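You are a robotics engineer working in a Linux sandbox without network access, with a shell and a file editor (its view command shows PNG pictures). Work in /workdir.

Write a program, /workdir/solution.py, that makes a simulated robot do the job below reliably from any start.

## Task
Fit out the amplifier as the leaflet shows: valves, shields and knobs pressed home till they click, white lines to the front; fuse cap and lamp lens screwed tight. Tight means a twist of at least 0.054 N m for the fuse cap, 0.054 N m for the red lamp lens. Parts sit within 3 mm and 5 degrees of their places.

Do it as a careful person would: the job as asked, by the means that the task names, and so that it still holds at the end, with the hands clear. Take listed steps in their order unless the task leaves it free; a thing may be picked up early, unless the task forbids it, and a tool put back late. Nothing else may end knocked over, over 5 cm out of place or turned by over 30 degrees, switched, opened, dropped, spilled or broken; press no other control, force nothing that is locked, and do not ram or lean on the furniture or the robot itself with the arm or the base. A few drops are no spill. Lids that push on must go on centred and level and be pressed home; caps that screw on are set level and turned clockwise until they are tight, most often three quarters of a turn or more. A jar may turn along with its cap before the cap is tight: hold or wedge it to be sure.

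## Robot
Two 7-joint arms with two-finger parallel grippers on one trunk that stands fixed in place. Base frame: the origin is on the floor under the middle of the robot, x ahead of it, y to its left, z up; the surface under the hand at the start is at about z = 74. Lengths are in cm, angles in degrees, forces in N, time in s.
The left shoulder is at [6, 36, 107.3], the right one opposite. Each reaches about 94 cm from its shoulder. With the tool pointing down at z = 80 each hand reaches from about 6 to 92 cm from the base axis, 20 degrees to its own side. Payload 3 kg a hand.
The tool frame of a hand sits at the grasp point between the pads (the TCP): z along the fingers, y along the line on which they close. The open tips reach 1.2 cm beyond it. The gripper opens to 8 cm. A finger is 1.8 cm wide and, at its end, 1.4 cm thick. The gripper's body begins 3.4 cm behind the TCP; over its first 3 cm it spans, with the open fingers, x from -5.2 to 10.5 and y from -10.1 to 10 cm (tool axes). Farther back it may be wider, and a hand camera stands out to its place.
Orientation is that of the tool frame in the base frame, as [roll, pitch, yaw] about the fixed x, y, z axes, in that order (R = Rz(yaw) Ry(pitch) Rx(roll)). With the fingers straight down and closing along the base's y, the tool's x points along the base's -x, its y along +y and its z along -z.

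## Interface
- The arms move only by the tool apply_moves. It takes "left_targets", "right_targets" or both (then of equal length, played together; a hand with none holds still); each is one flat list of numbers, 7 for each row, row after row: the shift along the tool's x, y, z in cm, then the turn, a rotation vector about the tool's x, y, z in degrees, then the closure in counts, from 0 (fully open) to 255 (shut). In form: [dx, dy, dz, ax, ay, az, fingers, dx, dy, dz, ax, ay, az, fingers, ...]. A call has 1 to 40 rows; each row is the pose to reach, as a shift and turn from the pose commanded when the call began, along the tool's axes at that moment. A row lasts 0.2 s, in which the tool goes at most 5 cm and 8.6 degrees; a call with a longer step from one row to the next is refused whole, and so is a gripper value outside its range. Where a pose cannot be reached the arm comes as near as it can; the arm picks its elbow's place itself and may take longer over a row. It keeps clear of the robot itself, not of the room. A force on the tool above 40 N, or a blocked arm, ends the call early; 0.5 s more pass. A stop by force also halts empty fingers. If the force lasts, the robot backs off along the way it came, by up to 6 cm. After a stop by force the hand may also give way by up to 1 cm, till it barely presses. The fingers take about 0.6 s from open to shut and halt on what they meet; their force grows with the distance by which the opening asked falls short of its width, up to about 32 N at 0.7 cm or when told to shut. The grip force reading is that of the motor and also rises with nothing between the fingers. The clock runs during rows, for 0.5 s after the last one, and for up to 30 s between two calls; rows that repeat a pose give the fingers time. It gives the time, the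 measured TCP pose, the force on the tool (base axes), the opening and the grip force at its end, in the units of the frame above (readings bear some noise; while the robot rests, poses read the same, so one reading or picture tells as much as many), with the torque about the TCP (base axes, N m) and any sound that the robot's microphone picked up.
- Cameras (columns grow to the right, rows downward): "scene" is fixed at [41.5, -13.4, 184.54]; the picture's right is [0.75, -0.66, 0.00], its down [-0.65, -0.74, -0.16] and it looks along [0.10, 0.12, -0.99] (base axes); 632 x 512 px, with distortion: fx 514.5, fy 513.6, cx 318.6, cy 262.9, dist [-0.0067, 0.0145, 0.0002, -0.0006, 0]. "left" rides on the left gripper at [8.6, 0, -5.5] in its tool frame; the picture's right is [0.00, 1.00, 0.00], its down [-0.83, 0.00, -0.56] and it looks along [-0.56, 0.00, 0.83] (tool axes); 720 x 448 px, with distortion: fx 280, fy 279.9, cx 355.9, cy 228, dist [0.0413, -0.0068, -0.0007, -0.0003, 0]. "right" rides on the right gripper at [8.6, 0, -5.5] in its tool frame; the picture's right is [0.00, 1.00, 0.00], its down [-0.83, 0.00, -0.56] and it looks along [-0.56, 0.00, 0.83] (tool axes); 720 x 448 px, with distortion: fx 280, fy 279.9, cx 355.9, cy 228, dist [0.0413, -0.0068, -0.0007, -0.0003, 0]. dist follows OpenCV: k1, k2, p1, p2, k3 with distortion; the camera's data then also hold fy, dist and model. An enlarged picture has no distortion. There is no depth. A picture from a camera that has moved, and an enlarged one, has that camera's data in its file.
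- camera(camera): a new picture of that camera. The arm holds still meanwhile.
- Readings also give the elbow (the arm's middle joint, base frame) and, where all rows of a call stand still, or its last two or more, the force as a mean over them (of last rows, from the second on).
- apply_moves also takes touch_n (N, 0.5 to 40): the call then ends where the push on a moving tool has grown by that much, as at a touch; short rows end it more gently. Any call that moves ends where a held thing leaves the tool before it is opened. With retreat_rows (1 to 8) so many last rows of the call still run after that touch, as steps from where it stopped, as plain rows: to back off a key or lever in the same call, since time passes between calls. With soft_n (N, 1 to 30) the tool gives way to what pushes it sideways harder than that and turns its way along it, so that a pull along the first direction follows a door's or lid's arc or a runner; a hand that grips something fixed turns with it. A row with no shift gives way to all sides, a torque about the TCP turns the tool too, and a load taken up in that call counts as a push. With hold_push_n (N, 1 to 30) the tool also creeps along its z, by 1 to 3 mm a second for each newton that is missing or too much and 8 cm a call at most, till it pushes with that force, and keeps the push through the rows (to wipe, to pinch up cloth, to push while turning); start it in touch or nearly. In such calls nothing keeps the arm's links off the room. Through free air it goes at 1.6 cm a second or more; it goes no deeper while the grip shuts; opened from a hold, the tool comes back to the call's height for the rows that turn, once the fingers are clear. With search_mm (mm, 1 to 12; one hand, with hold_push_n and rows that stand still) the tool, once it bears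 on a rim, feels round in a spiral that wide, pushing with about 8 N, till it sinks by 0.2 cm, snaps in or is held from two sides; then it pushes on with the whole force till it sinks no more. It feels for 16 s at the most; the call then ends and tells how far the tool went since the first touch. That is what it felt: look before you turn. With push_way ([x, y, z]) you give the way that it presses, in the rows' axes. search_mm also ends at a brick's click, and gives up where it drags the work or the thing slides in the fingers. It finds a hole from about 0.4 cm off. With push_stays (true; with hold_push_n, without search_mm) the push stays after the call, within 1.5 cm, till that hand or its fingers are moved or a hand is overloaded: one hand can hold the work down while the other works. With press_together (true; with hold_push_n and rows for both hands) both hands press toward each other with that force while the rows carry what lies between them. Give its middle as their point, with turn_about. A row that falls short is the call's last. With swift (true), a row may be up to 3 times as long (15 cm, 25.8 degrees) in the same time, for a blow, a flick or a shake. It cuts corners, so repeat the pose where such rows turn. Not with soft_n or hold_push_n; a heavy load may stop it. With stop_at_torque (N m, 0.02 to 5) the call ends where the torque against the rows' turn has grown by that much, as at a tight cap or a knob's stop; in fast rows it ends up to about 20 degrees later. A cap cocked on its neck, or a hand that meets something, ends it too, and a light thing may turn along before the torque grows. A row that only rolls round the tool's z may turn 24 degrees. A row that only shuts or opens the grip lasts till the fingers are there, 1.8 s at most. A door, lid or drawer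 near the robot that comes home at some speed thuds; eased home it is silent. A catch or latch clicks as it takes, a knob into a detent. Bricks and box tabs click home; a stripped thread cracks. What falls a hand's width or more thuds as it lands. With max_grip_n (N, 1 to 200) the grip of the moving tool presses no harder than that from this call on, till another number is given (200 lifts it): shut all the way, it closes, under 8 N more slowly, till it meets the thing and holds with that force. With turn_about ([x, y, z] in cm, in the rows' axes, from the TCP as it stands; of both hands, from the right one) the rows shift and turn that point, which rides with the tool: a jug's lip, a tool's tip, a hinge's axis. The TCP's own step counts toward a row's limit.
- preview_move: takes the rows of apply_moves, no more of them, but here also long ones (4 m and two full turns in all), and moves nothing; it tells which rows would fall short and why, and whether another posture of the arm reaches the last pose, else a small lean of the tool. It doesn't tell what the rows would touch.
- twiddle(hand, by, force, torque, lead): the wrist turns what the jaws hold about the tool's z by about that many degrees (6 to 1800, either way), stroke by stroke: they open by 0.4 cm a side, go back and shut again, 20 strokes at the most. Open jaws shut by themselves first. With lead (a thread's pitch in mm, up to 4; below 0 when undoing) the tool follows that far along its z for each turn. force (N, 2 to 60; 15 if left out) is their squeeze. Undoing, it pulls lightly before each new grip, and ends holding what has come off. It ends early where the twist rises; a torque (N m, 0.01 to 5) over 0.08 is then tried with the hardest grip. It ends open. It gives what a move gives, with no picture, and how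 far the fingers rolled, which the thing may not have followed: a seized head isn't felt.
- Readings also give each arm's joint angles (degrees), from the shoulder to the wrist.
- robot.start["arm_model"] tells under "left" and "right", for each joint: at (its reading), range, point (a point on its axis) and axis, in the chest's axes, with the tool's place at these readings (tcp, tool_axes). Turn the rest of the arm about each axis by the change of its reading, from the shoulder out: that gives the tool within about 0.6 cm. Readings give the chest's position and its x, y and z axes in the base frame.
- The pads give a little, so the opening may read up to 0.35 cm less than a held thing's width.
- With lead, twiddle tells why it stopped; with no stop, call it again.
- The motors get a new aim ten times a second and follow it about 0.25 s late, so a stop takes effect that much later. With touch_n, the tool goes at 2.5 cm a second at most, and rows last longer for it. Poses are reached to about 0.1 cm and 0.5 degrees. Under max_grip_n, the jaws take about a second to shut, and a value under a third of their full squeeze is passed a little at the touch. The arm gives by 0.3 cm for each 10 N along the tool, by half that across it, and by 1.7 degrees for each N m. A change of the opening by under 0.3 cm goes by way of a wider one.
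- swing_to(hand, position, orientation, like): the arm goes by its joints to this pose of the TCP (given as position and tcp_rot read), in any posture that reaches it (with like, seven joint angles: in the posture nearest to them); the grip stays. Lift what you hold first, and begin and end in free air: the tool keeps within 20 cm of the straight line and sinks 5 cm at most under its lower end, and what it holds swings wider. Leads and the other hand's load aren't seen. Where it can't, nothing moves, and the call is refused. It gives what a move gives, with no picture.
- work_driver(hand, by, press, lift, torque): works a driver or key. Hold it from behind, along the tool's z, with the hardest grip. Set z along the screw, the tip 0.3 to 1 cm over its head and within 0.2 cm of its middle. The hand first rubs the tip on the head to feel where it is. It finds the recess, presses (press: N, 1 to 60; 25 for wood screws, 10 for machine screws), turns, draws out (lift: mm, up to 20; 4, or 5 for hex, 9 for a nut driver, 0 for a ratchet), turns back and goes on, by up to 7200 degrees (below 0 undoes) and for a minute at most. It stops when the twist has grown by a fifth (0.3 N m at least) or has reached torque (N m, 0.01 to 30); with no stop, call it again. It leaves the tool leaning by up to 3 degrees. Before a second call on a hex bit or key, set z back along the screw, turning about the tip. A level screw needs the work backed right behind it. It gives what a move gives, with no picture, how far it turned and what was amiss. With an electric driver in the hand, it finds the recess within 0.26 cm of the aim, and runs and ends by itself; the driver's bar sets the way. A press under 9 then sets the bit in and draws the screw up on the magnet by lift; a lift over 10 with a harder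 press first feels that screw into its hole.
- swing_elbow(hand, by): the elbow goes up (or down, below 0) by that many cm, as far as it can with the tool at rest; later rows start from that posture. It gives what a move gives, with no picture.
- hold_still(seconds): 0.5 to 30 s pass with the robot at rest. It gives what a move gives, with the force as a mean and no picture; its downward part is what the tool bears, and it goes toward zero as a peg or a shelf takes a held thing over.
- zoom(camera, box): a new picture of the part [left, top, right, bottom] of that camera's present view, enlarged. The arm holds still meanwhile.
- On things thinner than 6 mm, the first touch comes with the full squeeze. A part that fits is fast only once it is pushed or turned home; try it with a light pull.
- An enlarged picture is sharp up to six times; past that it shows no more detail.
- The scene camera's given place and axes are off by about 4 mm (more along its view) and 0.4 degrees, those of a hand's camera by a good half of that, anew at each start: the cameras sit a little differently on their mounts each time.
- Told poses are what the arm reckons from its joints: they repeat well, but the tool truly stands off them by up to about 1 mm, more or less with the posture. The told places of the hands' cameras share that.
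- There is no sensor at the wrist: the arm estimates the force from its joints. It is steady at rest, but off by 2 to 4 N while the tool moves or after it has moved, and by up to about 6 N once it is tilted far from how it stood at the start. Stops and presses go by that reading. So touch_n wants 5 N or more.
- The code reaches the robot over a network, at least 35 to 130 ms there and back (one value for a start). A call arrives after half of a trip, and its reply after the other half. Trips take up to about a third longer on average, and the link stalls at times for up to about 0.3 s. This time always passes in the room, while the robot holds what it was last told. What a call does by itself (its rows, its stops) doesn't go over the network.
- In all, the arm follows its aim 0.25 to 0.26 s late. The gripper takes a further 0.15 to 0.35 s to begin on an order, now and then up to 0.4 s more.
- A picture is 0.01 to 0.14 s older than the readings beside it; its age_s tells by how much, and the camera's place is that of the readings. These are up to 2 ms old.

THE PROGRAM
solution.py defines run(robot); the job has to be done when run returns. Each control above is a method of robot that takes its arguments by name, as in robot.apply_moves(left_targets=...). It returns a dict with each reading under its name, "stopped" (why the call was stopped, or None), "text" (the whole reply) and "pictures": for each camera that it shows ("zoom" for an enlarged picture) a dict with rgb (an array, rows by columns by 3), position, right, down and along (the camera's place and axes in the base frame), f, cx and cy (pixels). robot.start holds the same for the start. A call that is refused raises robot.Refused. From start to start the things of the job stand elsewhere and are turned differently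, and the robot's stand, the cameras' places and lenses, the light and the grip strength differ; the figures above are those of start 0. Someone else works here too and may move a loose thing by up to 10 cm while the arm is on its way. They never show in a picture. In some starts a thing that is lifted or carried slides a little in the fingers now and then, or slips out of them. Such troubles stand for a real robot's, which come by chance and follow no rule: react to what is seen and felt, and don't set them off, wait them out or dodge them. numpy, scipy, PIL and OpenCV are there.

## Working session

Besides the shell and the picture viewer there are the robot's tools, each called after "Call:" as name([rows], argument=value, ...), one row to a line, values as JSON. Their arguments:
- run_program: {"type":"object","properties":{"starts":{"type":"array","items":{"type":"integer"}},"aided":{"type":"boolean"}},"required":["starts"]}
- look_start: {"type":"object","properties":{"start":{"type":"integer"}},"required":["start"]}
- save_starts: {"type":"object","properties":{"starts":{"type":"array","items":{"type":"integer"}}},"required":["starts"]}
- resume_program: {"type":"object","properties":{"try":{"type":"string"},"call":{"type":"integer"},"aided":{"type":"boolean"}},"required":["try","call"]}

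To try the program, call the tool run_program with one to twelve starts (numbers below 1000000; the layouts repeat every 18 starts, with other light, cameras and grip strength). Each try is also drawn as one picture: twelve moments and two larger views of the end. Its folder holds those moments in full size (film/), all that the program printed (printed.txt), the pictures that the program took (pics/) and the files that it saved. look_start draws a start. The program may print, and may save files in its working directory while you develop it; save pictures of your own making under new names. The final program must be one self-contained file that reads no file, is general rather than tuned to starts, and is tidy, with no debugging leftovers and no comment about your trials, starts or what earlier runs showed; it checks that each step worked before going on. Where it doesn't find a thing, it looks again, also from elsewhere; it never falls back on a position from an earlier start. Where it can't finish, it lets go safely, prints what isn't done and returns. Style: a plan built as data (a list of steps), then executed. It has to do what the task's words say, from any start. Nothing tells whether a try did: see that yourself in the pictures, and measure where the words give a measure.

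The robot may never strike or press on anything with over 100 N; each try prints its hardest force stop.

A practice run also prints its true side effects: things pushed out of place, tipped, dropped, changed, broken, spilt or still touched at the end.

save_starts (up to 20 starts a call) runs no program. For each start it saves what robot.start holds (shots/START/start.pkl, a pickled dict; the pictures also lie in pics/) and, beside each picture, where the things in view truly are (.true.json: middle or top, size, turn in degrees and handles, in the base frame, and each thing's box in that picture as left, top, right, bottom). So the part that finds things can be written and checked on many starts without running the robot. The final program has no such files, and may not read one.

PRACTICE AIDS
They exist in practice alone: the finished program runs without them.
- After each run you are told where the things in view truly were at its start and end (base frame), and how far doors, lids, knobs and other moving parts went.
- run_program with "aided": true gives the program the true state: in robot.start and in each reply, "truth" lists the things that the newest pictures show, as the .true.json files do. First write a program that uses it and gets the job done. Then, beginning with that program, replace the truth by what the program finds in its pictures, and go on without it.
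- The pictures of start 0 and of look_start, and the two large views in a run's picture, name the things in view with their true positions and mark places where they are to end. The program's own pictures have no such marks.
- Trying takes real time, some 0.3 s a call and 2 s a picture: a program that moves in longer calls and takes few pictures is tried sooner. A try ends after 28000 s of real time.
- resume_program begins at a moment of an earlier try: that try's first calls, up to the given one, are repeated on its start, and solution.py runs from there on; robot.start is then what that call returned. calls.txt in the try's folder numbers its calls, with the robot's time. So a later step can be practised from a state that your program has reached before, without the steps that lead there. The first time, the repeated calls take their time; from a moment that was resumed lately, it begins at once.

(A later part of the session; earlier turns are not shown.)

View /workdir/v/scenes0.png

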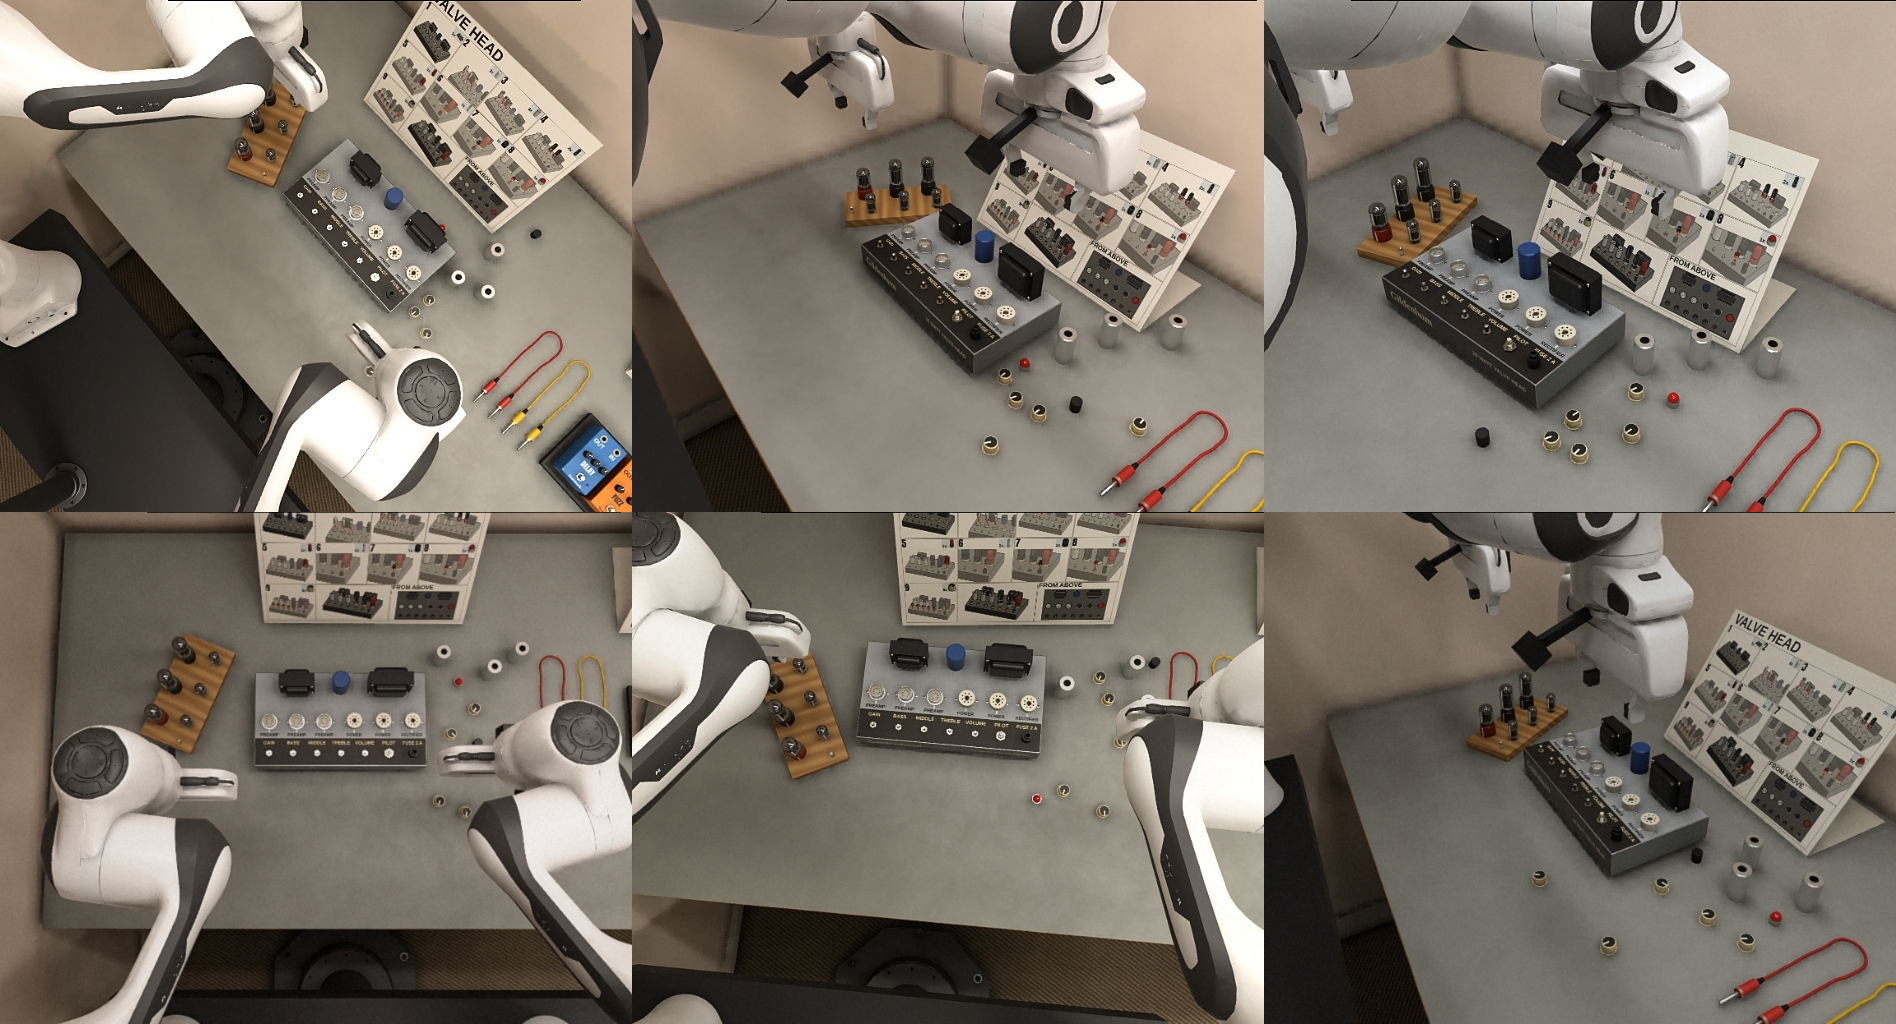

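View /workdir/v/scenes1.png

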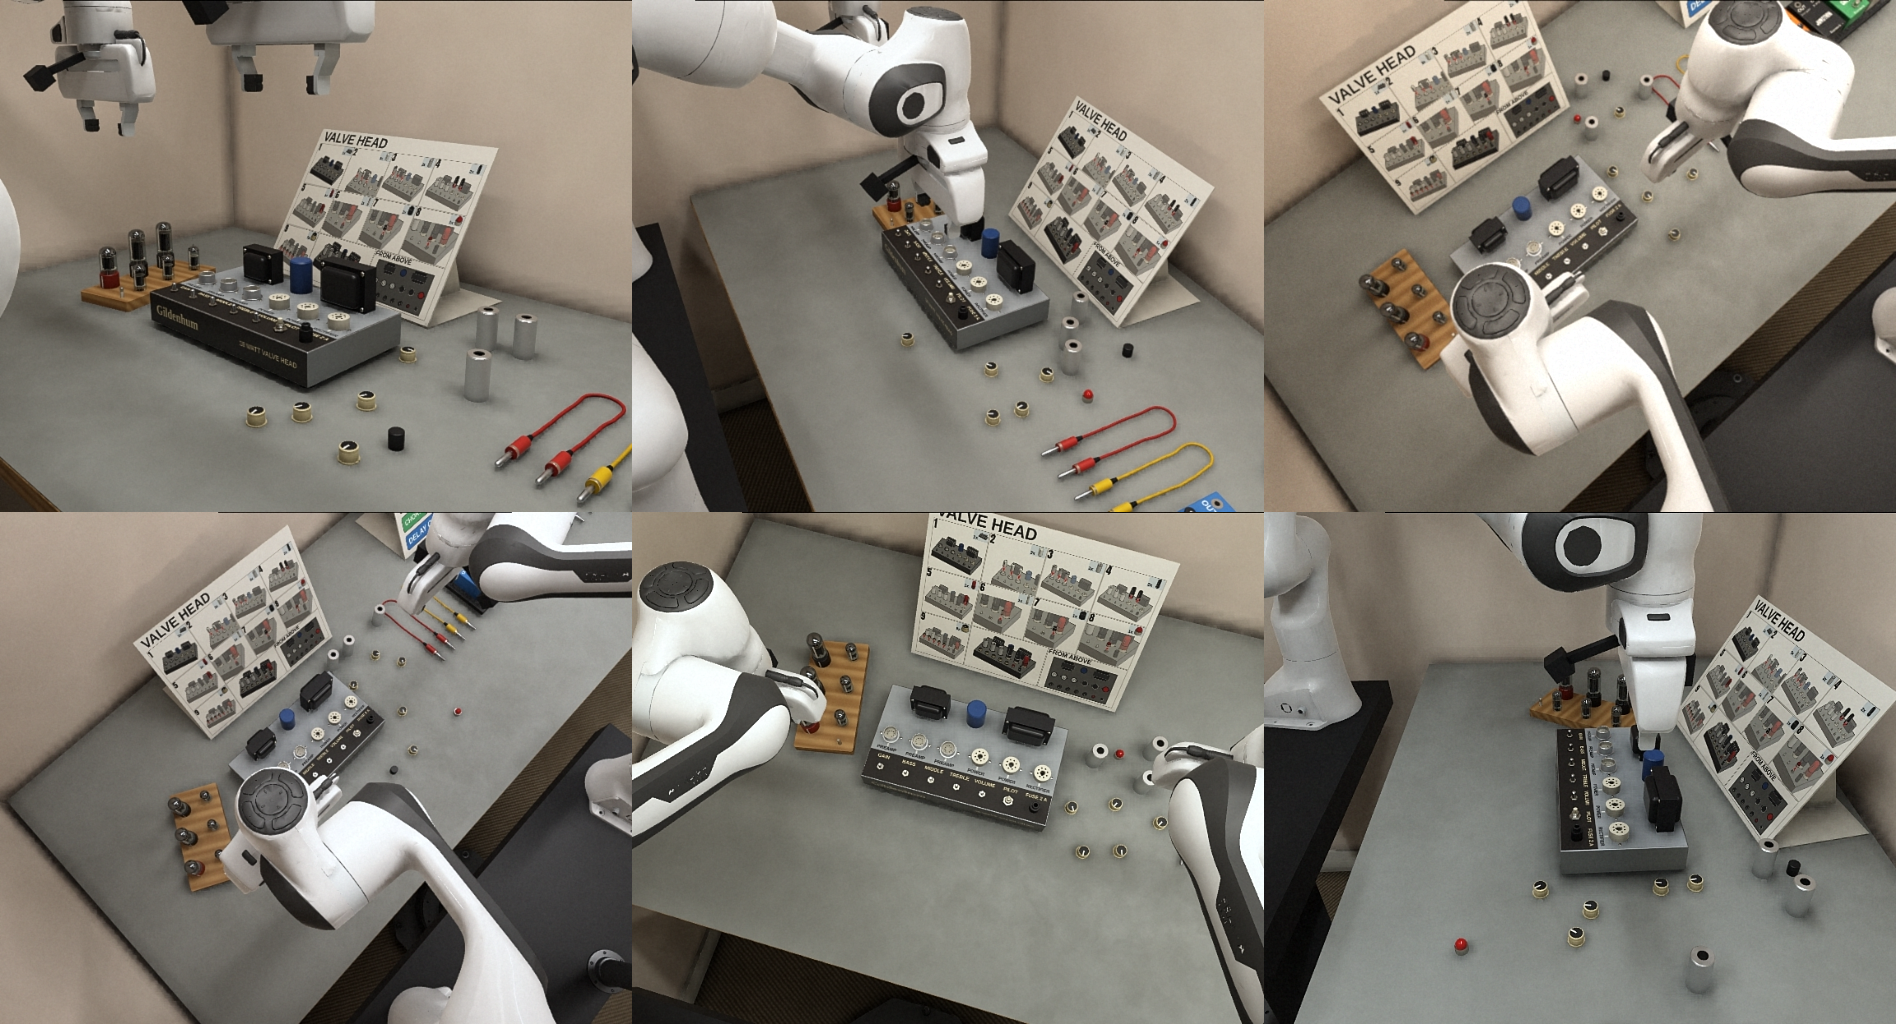

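View /workdir/v/scenes2.png

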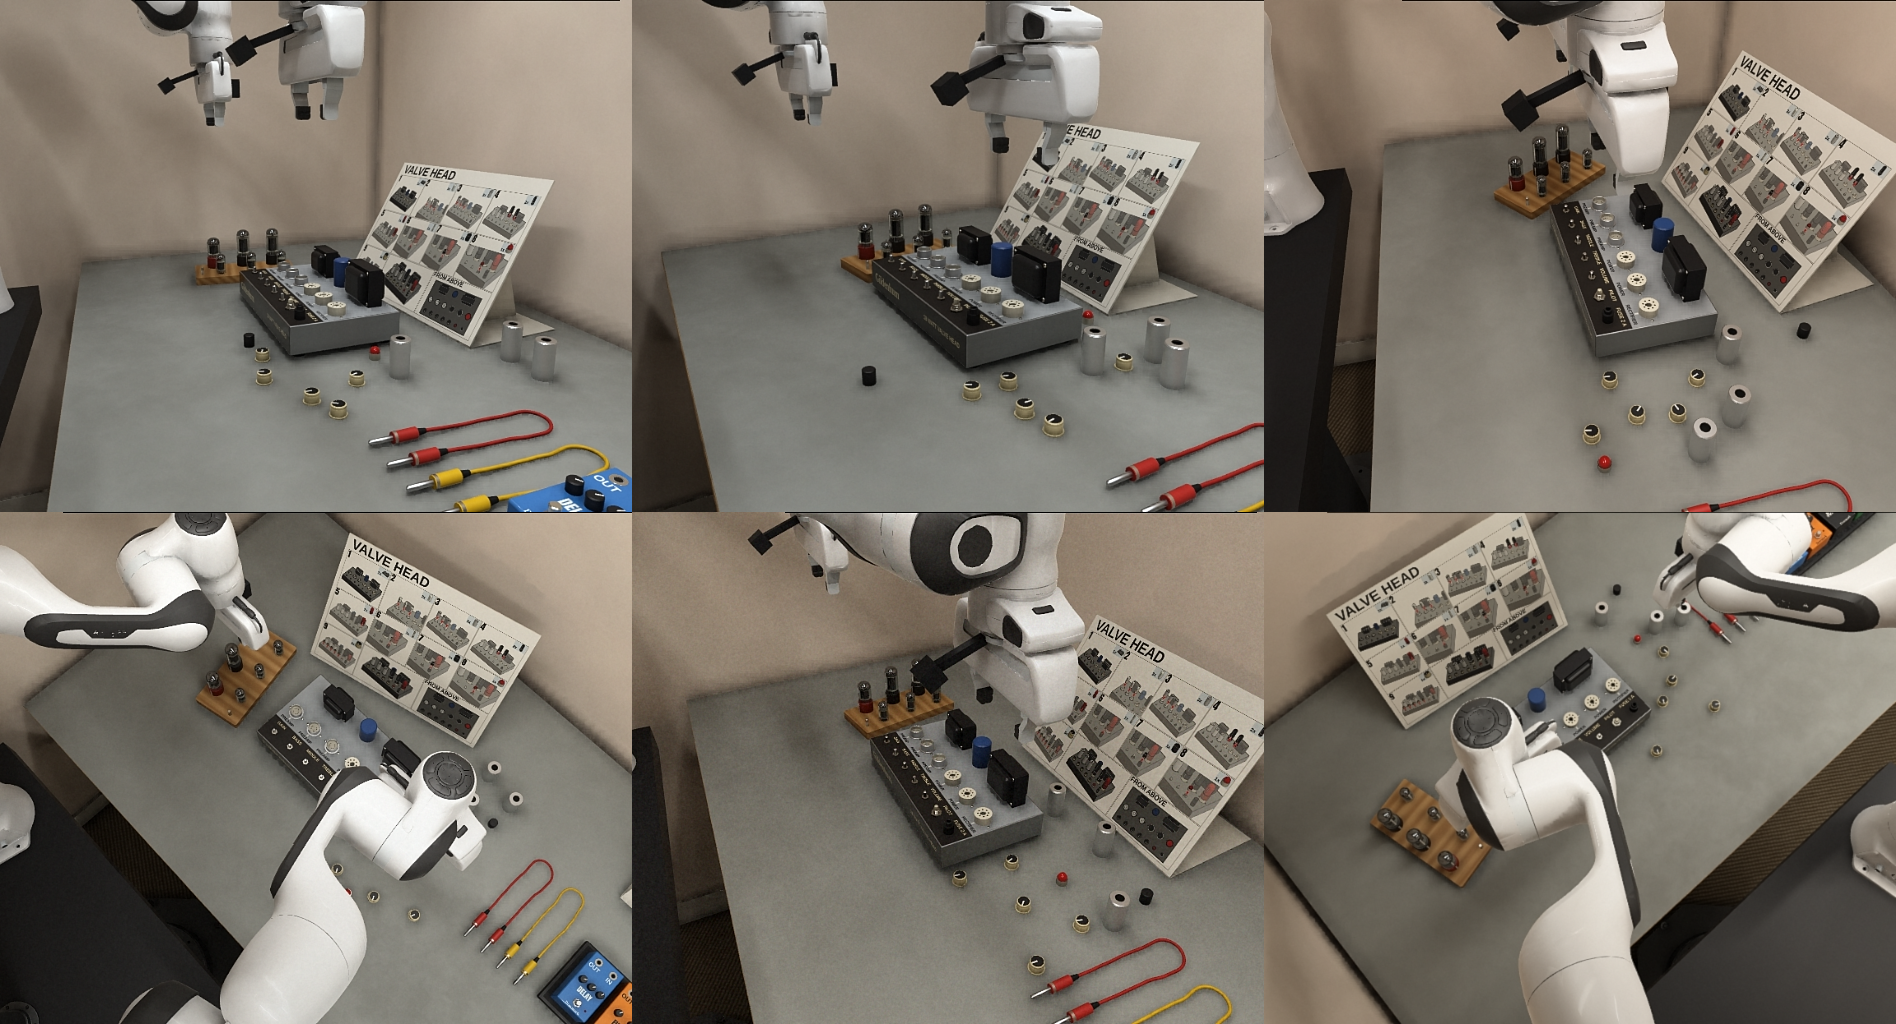

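```bash
cd /workdir && python3 -c "
import json,pickle
for s in range(18):
    d={}
    for c in ['scene','left','right']:
        for t in json.load(open(f'shots/{s}/pics/000_{c}.true.json'))['things']:
            d[(t['name'],tuple(t['centre']))]=t
    st=pickle.load(open(f'shots/{s}/start.pkl','rb'))
    print('START',s,st['left_position'],st['right_position'],st['pictures']['scene']['position'],st['chest position'])
    for k in sorted(d):
        t=d[k];print('   ',t['name'],t['centre'],t['size'],t['yaw'],t['tilt'],t['foot_top_z'],{a:b for a,b in t.items() if a not in ('name','centre','size','yaw','tilt','foot_top_z','box')} or '')
" > v/truth.txt; head -90 v/truth.txt; grep START v/truth.txt; python3 -c "
import cv2,scipy,numpy;print(cv2.__version__,scipy.__version__,numpy.__version__)
import importlib
for m in ['torch','sklearn','matplotlib','mujoco','skimage','numba']:
    try: importlib.import_module(m); print(m,'ok')
    except Exception as e: print(m,'no')
"; which gcc g++ cc
```

```text
START 0 [64.42, 22.52, 110.23] [46.96, -24.6, 101.91] [ 41.5  -13.4  184.54] [0.01, -0.0, 107.29]
    black power valve [63.0, 32.4, 79.5] [3.3, 3.3, 10.2] -63.0 0 [74.4, 84.6] 
    black power valve [69.3, 35.6, 79.5] [3.3, 3.3, 10.2] -63.0 0 [74.4, 84.6] 
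    cream knob [45.7, -24.3, 74.8] [2.0, 2.0, 1.6] 25.0 0 [74.0, 75.6] 
    cream knob [51.9, -25.1, 74.8] [2.0, 2.0, 1.6] -71.0 0 [74.0, 75.6] 
    cream knob [60.0, -26.4, 74.8] [2.0, 2.0, 1.6] -57.0 0 [74.0, 75.6] 
    cream knob [61.3, -21.5, 74.8] [2.0, 2.0, 1.6] -93.0 0 [74.0, 75.6] 
    cream knob [65.3, -21.7, 74.8] [2.0, 2.0, 1.6] -58.0 0 [74.0, 75.6] 
    fuse [56.8, 22.5, 75.9] [0.6, 0.6, 3.2] -63.0 0 [74.3, 77.5] 
    fuse cap [92.6, -26.7, 75.0] [1.8, 1.8, 2.0] -88.0 0 [74.0, 76.0] 
    red rectifier valve [56.8, 29.2, 78.7] [3.3, 3.3, 8.6] -63.0 0 [74.4, 83.0] 
    small preamp valve [60.6, 24.4, 77.7] [2.1, 2.1, 5.3] -63.0 0 [75.1, 80.4] 
    small preamp valve [66.8, 27.6, 77.7] [2.1, 2.1, 5.3] -63.0 0 [75.1, 80.4] 
    small preamp valve [73.0, 30.8, 77.7] [2.1, 2.1, 5.3] -63.0 0 [75.1, 80.4] 
    valve shield [72.0, -21.9, 76.9] [2.9, 2.9, 5.8] -81.0 0 [74.0, 79.8] 
    valve shield [74.5, -28.1, 76.9] [2.9, 2.9, 5.8] -112.0 0 [74.0, 79.8] 
    valve shield [82.2, -23.1, 76.9] [2.9, 2.9, 5.8] -94.0 0 [74.0, 79.8] 
START 1 [59.27, 17.47, 105.16] [61.81, -22.84, 110.71] [ 20.36 -60.08 145.09] [0.01, 0.0, 107.29]
    black power valve [74.3, 31.1, 79.5] [3.3, 3.3, 10.2] -119.0 0 [74.4, 84.6] 
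    black power valve [80.4, 27.7, 79.5] [3.3, 3.3, 10.2] -119.0 0 [74.4, 84.6] 
    cream knob [50.8, -29.0, 74.8] [2.0, 2.0, 1.6] -115.0 0 [74.0, 75.6] 
    cream knob [58.8, -25.5, 74.8] [2.0, 2.0, 1.6] -107.0 0 [74.0, 75.6] 
    cream knob [59.9, -29.3, 74.8] [2.0, 2.0, 1.6] -90.0 0 [74.0, 75.6] 
    cream knob [60.3, -21.1, 74.8] [2.0, 2.0, 1.6] -85.0 0 [74.0, 75.6] 
    cream knob [69.8, -39.7, 74.8] [2.0, 2.0, 1.6] 96.0 0 [74.0, 75.6] 
    fuse [62.6, 30.7, 75.9] [0.6, 0.6, 3.2] -119.0 0 [74.3, 77.5] 
    fuse cap [65.2, -31.6, 75.0] [1.8, 1.8, 2.0] 70.0 0 [74.0, 76.0] 
    red rectifier valve [68.1, 34.5, 78.7] [3.3, 3.3, 8.6] -119.0 0 [74.4, 83.0] 
    small preamp valve [66.3, 28.7, 77.7] [2.1, 2.1, 5.3] -119.0 0 [75.1, 80.4] 
    small preamp valve [72.4, 25.3, 77.7] [2.1, 2.1, 5.3] -119.0 0 [75.1, 80.4] 
    small preamp valve [78.5, 21.9, 77.7] [2.1, 2.1, 5.3] -119.0 0 [75.1, 80.4] 
    valve shield [71.0, -23.6, 76.9] [2.9, 2.9, 5.8] 17.0 0 [74.0, 79.8] 
    valve shield [79.1, -25.8, 76.9] [2.9, 2.9, 5.8] -109.0 0 [74.0, 79.8] 
    valve shield [87.2, -32.2, 76.9] [2.9, 2.9, 5.8] -90.0 0 [74.0, 79.8] 
START 2 [57.04, 31.01, 103.8] [62.48, -21.79, 110.99] [ 16.52 -56.63 146.71] [0.01, -0.01, 107.31]
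    black power valve [72.2, 36.5, 79.5] [3.3, 3.3, 10.2] -71.0 0 [74.4, 84.6] 
    black power valve [78.8, 38.7, 79.5] [3.3, 3.3, 10.2] -71.0 0 [74.4, 84.6] 
    cream knob [54.2, -17.9, 74.8] [2.0, 2.0, 1.6] -114.0 0 [74.0, 75.6] 
    cream knob [55.1, -21.9, 74.8] [2.0, 2.0, 1.6] -88.0 0 [74.0, 75.6] 
    cream knob [58.6, -17.7, 74.8] [2.0, 2.0, 1.6] 82.0 0 [74.0, 75.6] 
    cream knob [61.9, -24.9, 74.8] [2.0, 2.0, 1.6] -100.0 0 [74.0, 75.6] 
    cream knob [67.9, -21.1, 74.8] [2.0, 2.0, 1.6] -106.0 0 [74.0, 75.6] 
    fuse [64.6, 27.6, 75.9] [0.6, 0.6, 3.2] -71.0 0 [74.3, 77.5] 
    fuse cap [48.5, -11.0, 75.0] [1.8, 1.8, 2.0] -121.0 0 [74.0, 76.0] 
    red rectifier valve [65.5, 34.2, 78.7] [3.3, 3.3, 8.6] -71.0 0 [74.4, 83.0] 
    small preamp valve [68.6, 28.9, 77.7] [2.1, 2.1, 5.3] -71.0 0 [75.1, 80.4] 
    small preamp valve [75.2, 31.2, 77.7] [2.1, 2.1, 5.3] -71.0 0 [75.1, 80.4] 
    small preamp valve [81.9, 33.4, 77.7] [2.1, 2.1, 5.3] -71.0 0 [75.1, 80.4] 
    valve shield [72.5, -18.7, 76.9] [2.9, 2.9, 5.8] -107.0 0 [74.0, 79.8] 
    valve shield [78.6, -24.0, 76.9] [2.9, 2.9, 5.8] -110.0 0 [74.0, 79.8] 
    valve shield [83.7, -32.4, 76.9] [2.9, 2.9, 5.8] -88.0 0 [74.0, 79.8] 
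START 3 [54.1, 29.15, 108.7] [58.02, -18.98, 103.64] [ 46.62   8.2  187.07] [0.0, 0.01, 107.3]
    black power valve [78.5, 38.1, 79.5] [3.3, 3.3, 10.2] -112.0 0 [74.4, 84.6] 
    black power valve [85.0, 35.4, 79.5] [3.3, 3.3, 10.2] -112.0 0 [74.4, 84.6] 
    cream knob [52.9, -21.5, 74.8] [2.0, 2.0, 1.6] -97.0 0 [74.0, 75.6] 
    cream knob [55.1, -16.2, 74.8] [2.0, 2.0, 1.6] -114.0 0 [74.0, 75.6] 
    cream knob [67.6, -29.3, 74.8] [2.0, 2.0, 1.6] -59.0 0 [74.0, 75.6] 
    cream knob [69.0, -18.9, 74.8] [2.0, 2.0, 1.6] -46.0 0 [74.0, 75.6] 
    cream knob [74.3, -24.0, 74.8] [2.0, 2.0, 1.6] -118.0 0 [74.0, 75.6] 
    fuse [67.0, 36.3, 75.9] [0.6, 0.6, 3.2] -112.0 0 [74.3, 77.5] 
    fuse cap [67.0, -24.2, 75.0] [1.8, 1.8, 2.0] 111.0 0 [74.0, 76.0] 
    red rectifier valve [72.0, 40.7, 78.7] [3.3, 3.3, 8.6] -112.0 0 [74.4, 83.0] 
    small preamp valve [70.8, 34.7, 77.7] [2.1, 2.1, 5.3] -112.0 0 [75.1, 80.4] 
    small preamp valve [77.3, 32.1, 77.7] [2.1, 2.1, 5.3] -112.0 0 [75.1, 80.4] 
    small preamp valve [83.8, 29.4, 77.7] [2.1, 2.1, 5.3] -112.0 0 [75.1, 80.4] 
    valve shield [81.7, -26.9, 76.9] [2.9, 2.9, 5.8] -73.0 0 [74.0, 79.8] 
    valve shield [84.8, -16.8, 76.9] [2.9, 2.9, 5.8] -90.0 0 [74.0, 79.8] 
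    valve shield [85.5, -32.6, 76.9] [2.9, 2.9, 5.8] -115.0 0 [74.0, 79.8] 
START 4 [66.08, 22.54, 106.82] [57.24, -37.08, 111.6] [ 37.14  -9.2  185.54] [-0.0, -0.0, 107.32]
    black power valve [64.9, 25.3, 79.5] [3.3, 3.3, 10.2] -64.0 0 [74.4, 84.6] 
    black power valve [71.1, 28.4, 79.5] [3.3, 3.3, 10.2] -64.0 0 [74.4, 84.6] 
    cream knob [52.6, -36.0, 74.8] [2.0, 2.0, 1.6] -84.0 0 [74.0, 75.6] 
    cream knob [55.9, -28.4, 74.8] [2.0, 2.0, 1.6] -107.0 0 [74.0, 75.6] 
    cream knob [66.4, -38.7, 74.8] [2.0, 2.0, 1.6] -83.0 0 [74.0, 75.6] 
    cream knob [74.6, -36.0, 74.8] [2.0, 2.0, 1.6] -99.0 0 [74.0, 75.6] 
    cream knob [78.9, -34.2, 74.8] [2.0, 2.0, 1.6] -111.0 0 [74.0, 75.6] 
    fuse [58.5, 15.5, 75.9] [0.6, 0.6, 3.2] -64.0 0 [74.3, 77.5] 
    fuse cap [82.8, -44.7, 75.0] [1.8, 1.8, 2.0] 24.0 0 [74.0, 76.0] 
    red rectifier valve [58.6, 22.2, 78.7] [3.3, 3.3, 8.6] -64.0 0 [74.4, 83.0] 
    small preamp valve [62.3, 17.4, 77.7] [2.1, 2.1, 5.3] -64.0 0 [75.1, 80.4] 
    small preamp valve [68.6, 20.4, 77.7] [2.1, 2.1, 5.3] -64.0 0 [75.1, 80.4] 
    small preamp valve [74.9, 23.5, 77.7] [2.1, 2.1, 5.3] -64.0 0 [75.1, 80.4] 
    valve shield [73.1, -42.2, 76.9] [2.9, 2.9, 5.8] -89.0 0 [74.0, 79.8] 
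    valve shield [75.3, -27.0, 76.9] [2.9, 2.9, 5.8] -113.0 0 [74.0, 79.8] 
    valve shield [80.6, -40.0, 76.9] [2.9, 2.9, 5.8] -67.0 0 [74.0, 79.8] 
START 5 [54.98, 31.38, 106.03] [52.35, -18.19, 111.1] [ 23.22 -65.37 140.2 ] [-0.01, 0.01, 107.3]
    black power valve [60.4, 38.4, 79.5] [3.3, 3.3, 10.2] -60.0 0 [74.4, 84.6] 
    black power valve [66.4, 41.9, 79.5] [3.3, 3.3, 10.2] -60.0 0 [74.4, 84.6] 
    cream knob [46.5, -8.0, 74.8] [2.0, 2.0, 1.6] -127.0 0 [74.0, 75.6] 
    cream knob [49.7, -24.1, 74.8] [2.0, 2.0, 1.6] -89.0 0 [74.0, 75.6] 
START 0 [64.42, 22.52, 110.23] [46.96, -24.6, 101.91] [ 41.5  -13.4  184.54] [0.01, -0.0, 107.29]
START 1 [59.27, 17.47, 105.16] [61.81, -22.84, 110.71] [ 20.36 -60.08 145.09] [0.01, 0.0, 107.29]
START 2 [57.04, 31.01, 103.8] [62.48, -21.79, 110.99] [ 16.52 -56.63 146.71] [0.01, -0.01, 107.31]
START 3 [54.1, 29.15, 108.7] [58.02, -18.98, 103.64] [ 46.62   8.2  187.07] [0.0, 0.01, 107.3]
START 4 [66.08, 22.54, 106.82] [57.24, -37.08, 111.6] [ 37.14  -9.2  185.54] [-0.0, -0.0, 107.32]
START 5 [54.98, 31.38, 106.03] [52.35, -18.19, 111.1] [ 23.22 -65.37 140.2 ] [-0.01, 0.01, 107.3]
START 6 [53.15, 17.95, 104.88] [50.29, -20.98, 111.73] [  0.79 -71.99 113.68] [-0.0, 0.02, 107.3]
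START 7 [57.03, 21.78, 111.99] [52.16, -19.66, 105.67] [ 15.9  -95.17 159.27] [0.01, -0.0, 107.29]
START 8 [47.7, 24.46, 107.1] [53.8, -12.83, 107.16] [ 35.28  23.78 180.04] [0.0, 0.01, 107.3]
START 9 [48.91, 30.03, 109.67] [61.55, -19.99, 110.95] [ 39.25  33.57 181.04] [0.01, 0.0, 107.31]
START 10 [61.54, 32.13, 102.23] [62.69, -30.18, 108.95] [ 34.65  -2.73 178.68] [-0.01, 0.01, 107.28]
START 11 [62.48, 26.53, 106.13] [66.25, -21.33, 104.01] [ 56.04 -77.27 136.77] [0.0, 0.0, 107.3]
START 12 [54.59, 35.28, 109.84] [58.0, -15.05, 111.18] [ 32.83 -81.98 110.48] [-0.0, 0.02, 107.29]
START 13 [49.07, 18.08, 104.15] [61.74, -26.22, 103.42] [ 23.32 -81.63 113.22] [0.01, 0.01, 107.3]
START 14 [61.44, 19.36, 104.58] [57.5, -19.5, 109.44] [ 42.37 -71.07 141.1 ] [-0.01, -0.02, 107.29]
START 15 [61.52, 20.5, 106.38] [60.11, -28.83, 101.59] [ 29.39 -36.81 213.35] [0.0, 0.02, 107.29]
START 16 [52.66, 20.05, 110.73] [60.49, -26.93, 108.2] [ 30.26 -74.18 140.86] [-0.02, -0.02, 107.31]
START 17 [54.92, 17.97, 108.22] [61.84, -30.07, 107.01] [ 25.89  28.32 210.47] [-0.01, 0.0, 107.3]
4.12.0 1.16.1 2.3.5
torch no
sklearn no
matplotlib no
mujoco ok
skimage no
numba nowhich: no gcc in (/usr/local/sbin:/usr/local/bin:/usr/sbin:/usr/bin:/sbin:/bin)
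which: no g++ in (/usr/local/sbin:/usr/local/bin:/usr/sbin:/usr/bin:/sbin:/bin)
which: no cc in (/usr/local/sbin:/usr/local/bin:/usr/sbin:/usr/bin:/sbin:/bin)
```

```bash
cd /workdir && mkdir -p dev && cat > dev/base.py <<'EOF'
import numpy as np, cv2, pickle, math
from scipy.spatial.transform import Rotation as Rot
DOWN=np.diag([-1.0,1.0,-1.0])
def rz(a): return Rot.from_euler('z',a,degrees=True).as_matrix()
def ry(a): return Rot.from_euler('y',a,degrees=True).as_matrix()
def rx(a): return Rot.from_euler('x',a,degrees=True).as_matrix()
class Arm:
    def __init__(s,robot,side,state):
        s.r=robot;s.side=side;s.st=state;s.grip=0 if state['last'][side+'_finger_gap']>7.5 else 255
    def get(s,k): return s.st['last'][s.side+'_'+k]
    @property
    def p(s): return np.array(s.get('position'),float)
    @property
    def R(s): return Rot.from_euler('xyz',s.get('tcp_rot'),degrees=True).as_matrix()
    def call(s,rows,**kw):
        r=s.r.apply_moves(**{s.side+'_targets':[float(v) for row in rows for v in row]},**kw)
        s.st['last']=r
        return r
    def goto(s,p=None,R=None,grip=None,step=3.5,turn=7.5,hold=0,**kw):
        p0,R0=s.p,s.R
        p=p0 if p is None else np.array(p,float); R=R0 if R is None else R
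        if grip is not None: s.grip=grip
        d=R0.T@(p-p0); w=Rot.from_matrix(R0.T@R).as_rotvec(degrees=True)
        n=max(1,math.ceil(np.linalg.norm(d)/step),math.ceil(np.linalg.norm(w)/turn))
        n=min(n,40-hold)
        rows=[[*(d*i/n),*(w*i/n),s.grip] for i in range(1,n+1)]
        rows+= [rows[-1]]*hold
        return s.call(rows,**kw)
def proj(pic,P):
    d=np.asarray(P,float)-pic['position']
    z=d@pic['along']; x=d@pic['right']/z; y=d@pic['down']/z
    if 'dist' in pic:
        k1,k2,p1,p2,k3=pic['dist']; r2=x*x+y*y; k=1+k1*r2+k2*r2*r2+k3*r2**3
        x,y=x*k+2*p1*x*y+p2*(r2+2*x*x), y*k+p1*(r2+2*y*y)+2*p2*x*y
    return np.stack([pic['cx']+pic['f']*x,pic['cy']+pic.get('fy',pic['f'])*y],-1)
EOF
cat > dev/e1.py <<'EOF'
def run(robot):
    st={'last':robot.start}
    L=Arm(robot,'left',st);Rr=Arm(robot,'right',st)
    out={}
    def z(name,cam,box):
        r=robot.zoom(camera=cam,box=box); out[name]=r['pictures']['zoom']; print(name,{k:(v if k!='rgb' else v.shape) for k,v in out[name].items()}); return r
    r=Rr.goto([45,-40,105]); print(r['text'], list(r.keys()), list(r['pictures'].keys()))
    r=L.goto([68,0,108],ry(-25)@DOWN); print(r['text'])
    r=robot.camera(camera='left'); print(r['text'],list(r.keys())); out['leaf']=r['pictures']['left']
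    for i in range(3):
        for j in range(3):
            r=z(f'leaf{i}{j}','left',[170+j*120,120+i*80,170+j*120+140,120+i*80+100])
    print(r['text'])
    r=L.goto([62,0,97],DOWN)
    r=robot.camera(camera='left');out['amp']=r['pictures']['left']
    print(r.get('truth'))
    pickle.dump(out,open('out.pkl','wb'))
EOF
cat dev/base.py dev/e1.py > solution.py
```

```text
(no output)
```

Call:
run_program(starts=[0], aided=true)

```text
start 0: the program ran to its end; ended at 6 s after 14 calls; force stops 0; side effects: none; picture: runs/002_start0/film.png
truly, at the start (base frame, cm): fuse middle [56.8, 22.5, 75.9], turned -63.0 degrees; small preamp valve middle [60.6, 24.4, 77.7], turned -63.0 degrees; valve shield middle [82.2, -23.1, 76.9], turned -94.0 degrees; small preamp valve middle [66.8, 27.6, 77.7], turned -63.0 degrees; valve shield middle [72.0, -21.9, 76.9], turned -81.0 degrees; small preamp valve middle [73.0, 30.8, 77.7], turned -63.0 degrees; valve shield middle [74.5, -28.1, 76.9], turned -112.0 degrees; black power valve middle [63.0, 32.4, 79.5], turned -63.0 degrees; black power valve middle [69.3, 35.6, 79.5], turned -63.0 degrees; red rectifier valve middle [56.8, 29.2, 78.7], turned -63.0 degrees; cream knob middle [61.3, -21.5, 74.8], turned -93.0 degrees; cream knob middle [45.7, -24.3, 74.8], turned 25.0 degrees; cream knob middle [51.9, -25.1, 74.8], turned -71.0 degrees; cream knob middle [60.0, -26.4, 74.8], turned -57.0 degrees; cream knob middle [65.3, -21.7, 74.8], turned -58.0 degrees; fuse cap middle [92.6, -26.7, 75.0], turned -88.0 degrees
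truly, at the end (base frame, cm): fuse middle [56.8, 22.5, 75.9], turned -63.0 degrees; small preamp valve middle [60.6, 24.4, 77.7], turned -63.0 degrees; valve shield middle [82.2, -23.1, 76.9], turned -94.0 degrees; small preamp valve middle [66.8, 27.6, 77.7], turned -63.0 degrees; valve shield middle [72.0, -21.9, 76.9], turned -81.0 degrees; small preamp valve middle [73.0, 30.8, 77.7], turned -63.0 degrees; valve shield middle [74.5, -28.1, 76.9], turned -112.0 degrees; black power valve middle [63.0, 32.4, 79.5], turned -63.0 degrees; black power valve middle [69.3, 35.6, 79.5], turned -63.0 degrees; red rectifier valve middle [56.8, 29.2, 78.7], turned -63.0 degrees; cream knob middle [61.3, -21.5, 74.8], turned -93.0 degrees; cream knob middle [45.7, -24.3, 74.8], turned 25.0 degrees; cream knob middle [51.9, -25.1, 74.8], turned -71.0 degrees; cream knob middle [60.0, -26.4, 74.8], turned -57.0 degrees; cream knob middle [65.3, -21.7, 74.8], turned -58.0 degrees; fuse cap middle [92.6, -26.7, 75.0], turned -88.0 degrees
b': (450, 720, 3)}
leaf22 {'position': array([ 57.91,  -0.19, 109.33]), 'right': array([-2.7e-03,  1.0e+00, -5.0e-04]), 'down': array([0.5119, 0.0018, 0.859 ]), 'along': array([ 0.859 ,  0.002 , -0.5119]), 'f': 1270.0, 'cx': -193.8, 'cy': -232.2, 'age_s': 0.027, 'rgb': (450, 720, 3)}
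4.54 times; it has an f, cx and cy of its own
[{'name': 'fuse', 'centre': [56.8, 22.5, 75.9], 'size': [0.6, 0.6, 3.2], 'yaw': -63.0, 'tilt': 0, 'foot_top_z': [74.3, 77.5]}, {'name': 'small preamp valve', 'centre': [60.6, 24.4, 77.7], 'size': [2.1, 2.1, 5.3], 'yaw': -63.0, 'tilt': 0, 'foot_top_z': [75.1, 80.4]}, {'name': 'valve shield', 'centre': [82.2, -23.1, 76.9], 'size': [2.9, 2.9, 5.8], 'yaw': -94.0, 'tilt': 0, 'foot_top_z': [74.0, 79.8]}, {'name': 'small preamp valve', 'centre': [66.8, 27.6, 77.7], 'size': [2.1, 2.1, 5.3], 'yaw': -63.0, 'tilt': 0, 'foot_top_z': [75.1, 80.4]}, {'name': 'valve shield', 'centre': [72.0, -21.9, 76.9], 'size': [2.9, 2.9, 5.8], 'yaw': -81.0, 'tilt': 0, 'foot_top_z': [74.0, 79.8]}, {'name': 'small preamp valve', 'centre': [73.0, 30.8, 77.7], 'size': [2.1, 2.1, 5.3], 'yaw': -63.0, 'tilt': 0, 'foot_top_z': [75.1, 80.4]}, {'name': 'valve shield', 'centre': [74.5, -28.1, 76.9], 'size': [2.9, 2.9, 5.8], 'yaw': -112.0, 'tilt': 0, 'foot_top_z': [74.0, 79.8]}, {'name': 'black power valve', 'centre': [63.0, 32.4, 79.5], 'size': [3.3, 3.3, 10.2], 'yaw': -63.0, 'tilt': 0, 'foot_top_z': [74.4, 84.6]}, {'name': 'black power valve', 'centre': [69.3, 35.6, 79.5], 'size': [3.3, 3.3, 10.2], 'yaw': -63.0, 'tilt': 0, 'foot_top_z': [74.4, 84.6]}, {'name': 'red rectifier valve', 'centre': [56.8, 29.2, 78.7], 'size': [3.3, 3.3, 8.6], 'yaw': -63.0, 'tilt': 0, 'foot_top_z': [74.4, 83.0]}, {'name': 'cream knob', 'centre': [61.3, -21.5, 74.8], 'size': [2.0, 2.0, 1.6], 'yaw': -93.0, 'tilt': 0, 'foot_top_z': [74.0, 75.6]}, {'name': 'cream knob', 'centre': [45.7, -24.3, 74.8], 'size': [2.0, 2.0, 1.6], 'yaw': 25.0, 'tilt': 0, 'foot_top_z': [74.0, 75.6]}, {'name': 'cream knob', 'centre': [51.9, -25.1, 74.8], 'size': [2.0, 2.0, 1.6], 'yaw': -71.0, 'tilt': 0, 'foot_top_z':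 [74.0, 75.6]}, {'name': 'cream knob', 'centre': [60.0, -26.4, 74.8], 'size': [2.0, 2.0, 1.6], 'yaw': -57.0, 'tilt': 0, 'foot_top_z': [74.0, 75.6]}, {'name': 'cream knob', 'centre': [65.3, -21.7, 74.8], 'size': [2.0, 2.0, 1.6], 'yaw': -58.0, 'tilt': 0, 'foot_top_z': [74.0, 75.6]}, {'name': 'fuse cap', 'centre': [92.6, -26.7, 75.0], 'size': [1.8, 1.8, 2.0], 'yaw': -88.0, 'tilt': 0, 'foot_top_z': [74.0, 76.0]}]
```

```bash
cd /workdir; ls -R runs/002_start0; cut -c1-400 runs/002_start0/printed.txt | head -70; cat runs/002_start0/calls.txt | cut -c1-200
```

```text
runs/002_start0:
calls.txt
film
film.png
out.pkl
pics
printed.txt
solution.py

runs/002_start0/film:
00_0s.png
01_0s.png
02_0s.png
03_6s.png
04_6s.png
05_6s.png
06_6s.png
07_6s.png
08_6s.png
09_6s.png
10_6s.png
11_6s.png

runs/002_start0/pics:
000_left.json
000_left.png
000_right.json
000_right.png
000_scene.json
000_scene.png
003_left.json
003_left.png
004_zoom.json
004_zoom.png
005_zoom.json
005_zoom.png
006_zoom.json
006_zoom.png
007_zoom.json
007_zoom.png
008_zoom.json
008_zoom.png
009_zoom.json
009_zoom.png
010_zoom.json
010_zoom.png
011_zoom.json
011_zoom.png
012_zoom.json
012_zoom.png
015_left.json
015_left.png
clock: 1.6
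left_position: [64.45, 22.5, 110.22]
left_tcp_rot: [180.0, 0.0, -180.0]
left_ft_force: [-0.8, -1.3, 1.1]
left_ft_torque: [0.19, 0.0, -0.15]
left_finger_gap: 8.01
left_grip_force: 0.1
left_joint angles: [7.3, 7.8, 6.0, 103.9, -0.8, 68.3, 13.6]
left_elbow: [18.21, 33.6, 137.5]
right_position: [44.99, -40.02, 105.05]
right_tcp_rot: [179.8, 0.0, -179.9]
right_ft_force: [0.1, -0.9, 0.1]
right_ft_torque: [0.55, 0.03, -0.04]
right_finger_gap: 8.01
right_grip_force: 0.0
right_joint angles: [-0.9, -26.2, -4.9, 148.4, -2.3, 57.7, -4.1]
right_elbow: [-0.6, -36.59, 139.3]
right joints allow a turn about the tool's z of: [170.0, -250.0]
chest position: [0.02, 0.01, 107.29]
chest axes: [[1.0, -0.0001, -0.0001], [0.0001, 1.0, -0.0001], [0.0001, 0.0001, 1.0]] ['stopped', 'text', 'clock', 'left_position', 'left_tcp_rot', 'left_ft_force', 'left_ft_torque', 'left_finger_gap', 'left_grip_force', 'left_joint angles', 'left_elbow', 'right_position', 'right_tcp_rot', 'right_ft_force', 'right_ft_torque', 'right_finger_gap', 'right_grip_force', 'right_joint angles', 'right_elbo
clock: 3.6
left_position: [67.99, 0.0, 108.0]
left_tcp_rot: [179.9, 24.9, -179.8]
left_ft_force: [-0.7, 1.0, 1.2]
left_ft_torque: [0.02, -0.07, -0.08]
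left_finger_gap: 8.01
left_grip_force: 0.2
left_joint angles: [24.3, 19.7, 9.0, 97.5, -23.7, 44.0, 46.8]
left_elbow: [22.2, 27.29, 134.28]
right_position: [44.97, -39.99, 105.04]
right_tcp_rot: [-180.0, 0.0, -180.0]
right_ft_force: [0.8, -1.2, 0.7]
right_ft_torque: [0.25, 0.16, 0.04]
right_finger_gap: 8.01
right_grip_force: 0.0
right_joint angles: [-0.9, -26.1, -4.7, 148.4, -2.5, 57.7, -3.9]
right_elbow: [-0.51, -36.61, 139.3]
left joints allow a turn about the tool's z of: [270.0, -80.0]
chest position: [-0.0, 0.02, 107.29]
chest axes: [[1.0, 0.0, 0.0], [0.0, 1.0, -0.0002], [0.0, 0.0002, 1.0]]
taken ['stopped', 'text', 'taken', 'truth', 'pictures']
leaf00 {'position': array([ 57.92,  -0.22, 109.31]), 'right': array([-2.4e-03,  1.0e+00,  4.0e-04]), 'down': array([0.5121, 0.001 , 0.8589]), 'along': array([ 0.8589,  0.0022, -0.5121]), 'f': 1268.0, 'cx': 877.0, 'cy': 485.3, 'age_s': 0.038, 'rgb': (450, 720, 3)}
leaf01 {'position': array([ 57.92,  -0.18, 109.33]), 'right': array([-2.4e-03,  1.0e+00, -1.0e-04]), 'down': array([0.5117, 0.0013, 0.8592]), 'along': array([ 0.8592,  0.002 , -0.5117]), 'f': 1268.0, 'cx': 341.5, 'cy': 486.0, 'age_s': 0.028, 'rgb': (450, 720, 3)}
leaf02 {'position': array([ 57.93,  -0.16, 109.33]), 'right': array([-2.5e-03,  1.0e+00, -3.0e-04]), 'down': array([0.5117, 0.0016, 0.8592]), 'along': array([ 0.8592,  0.002 , -0.5117]), 'f': 1268.0, 'cx': -193.8, 'cy': 485.3, 'age_s': 0.018, 'rgb': (450, 720, 3)}
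leaf10 {'position': array([ 57.93,  -0.17, 109.33]), 'right': array([-2.7e-03,  1.0e+00, -5.0e-04]), 'down': array([0.5117, 0.0019, 0.8592]), 'along': array([ 0.8592,  0.002 , -0.5117]), 'f': 1262.9, 'cx': 875.3, 'cy': 126.1, 'age_s': 0.042, 'rgb': (450, 720, 3)}
leaf11 {'position': array([ 57.92,  -0.19, 109.34]), 'right': array([-2.8e-03,  1.0e+00, -7.0e-04]), 'down': array([0.5116, 0.0021, 0.8592]), 'along': array([ 0.8592,  0.0021, -0.5116]), 'f': 1261.8, 'cx': 341.6, 'cy': 126.0, 'age_s': 0.022, 'rgb': (450, 720, 3)}
leaf12 {'position': array([ 57.92,  -0.19, 109.34]), 'right': array([-2.8e-03,  1.0e+00, -6.0e-04]), 'down': array([0.5117, 0.002 , 0.8592]), 'along': array([ 0.8592,  0.0021, -0.5117]), 'f': 1262.9, 'cx': -192.2, 'cy': 126.1, 'age_s': 0.046, 'rgb': (450, 720, 3)}
leaf20 {'position': array([ 57.92,  -0.19, 109.33]), 'right': array([-2.7e-03,  1.0e+00, -5.0e-04]), 'down': array([0.5118, 0.0019, 0.8591]), 'along': array([ 0.8591,  0.002 , -0.5118]), 'f': 1271.0, 'cx': 877.4, 'cy': -232.7, 'age_s': 0.036, 'rgb': (450, 720, 3)}
leaf21 {'position': array([ 57.91,  -0.19, 109.33]), 'right': array([-2.7e-03,  1.0e+00, -5.0e-04]), 'down': array([0.5119, 0.0018, 0.8591]), 'along': array([ 0.8591,  0.002 , -0.5119]), 'f': 1277.2, 'cx': 341.2, 'cy': -236.8, 'age_s': 0.026, 'rgb': (450, 720, 3)}
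leaf22 {'position': array([ 57.91,  -0.19, 109.33]), 'right': array([-2.7e-03,  1.0e+00, -5.0e-04]), 'down': array([0.5119, 0.0018, 0.859 ]), 'along': array([ 0.859 ,  0.002 , -0.5119]), 'f': 1270.0, 'cx': -193.8, 'cy': -232.2, 'age_s': 0.027, 'rgb': (450, 720, 3)}
4.54 times; it has an f, cx and cy of its own
[{'name': 'fuse', 'centre': [56.8, 22.5, 75.9], 'size': [0.6, 0.6, 3.2], 'yaw': -63.0, 'tilt': 0, 'foot_top_z': [74.3, 77.5]}, {'name': 'small preamp valve', 'centre': [60.6, 24.4, 77.7], 'size': [2.1, 2.1, 5.3], 'yaw': -63.0, 'tilt': 0, 'foot_top_z': [75.1, 80.4]}, {'name': 'valve shield', 'centre': [82.2, -23.1, 76.9], 'size': [2.9, 2.9, 5.8], 'yaw': -94.0, 'tilt': 0, 'foot_top_z': [74.0, 79.8]}
1 1.6 s apply_moves
2 3.6 s apply_moves
3 3.6 s camera
4 3.7 s zoom
5 3.8 s zoom
6 3.9 s zoom
7 4.0 s zoom
8 4.1 s zoom
9 4.2 s zoom
10 4.3 s zoom
11 4.3 s zoom
12 4.5 s zoom
13 6.0 s apply_moves
14 6.1 s camera
```

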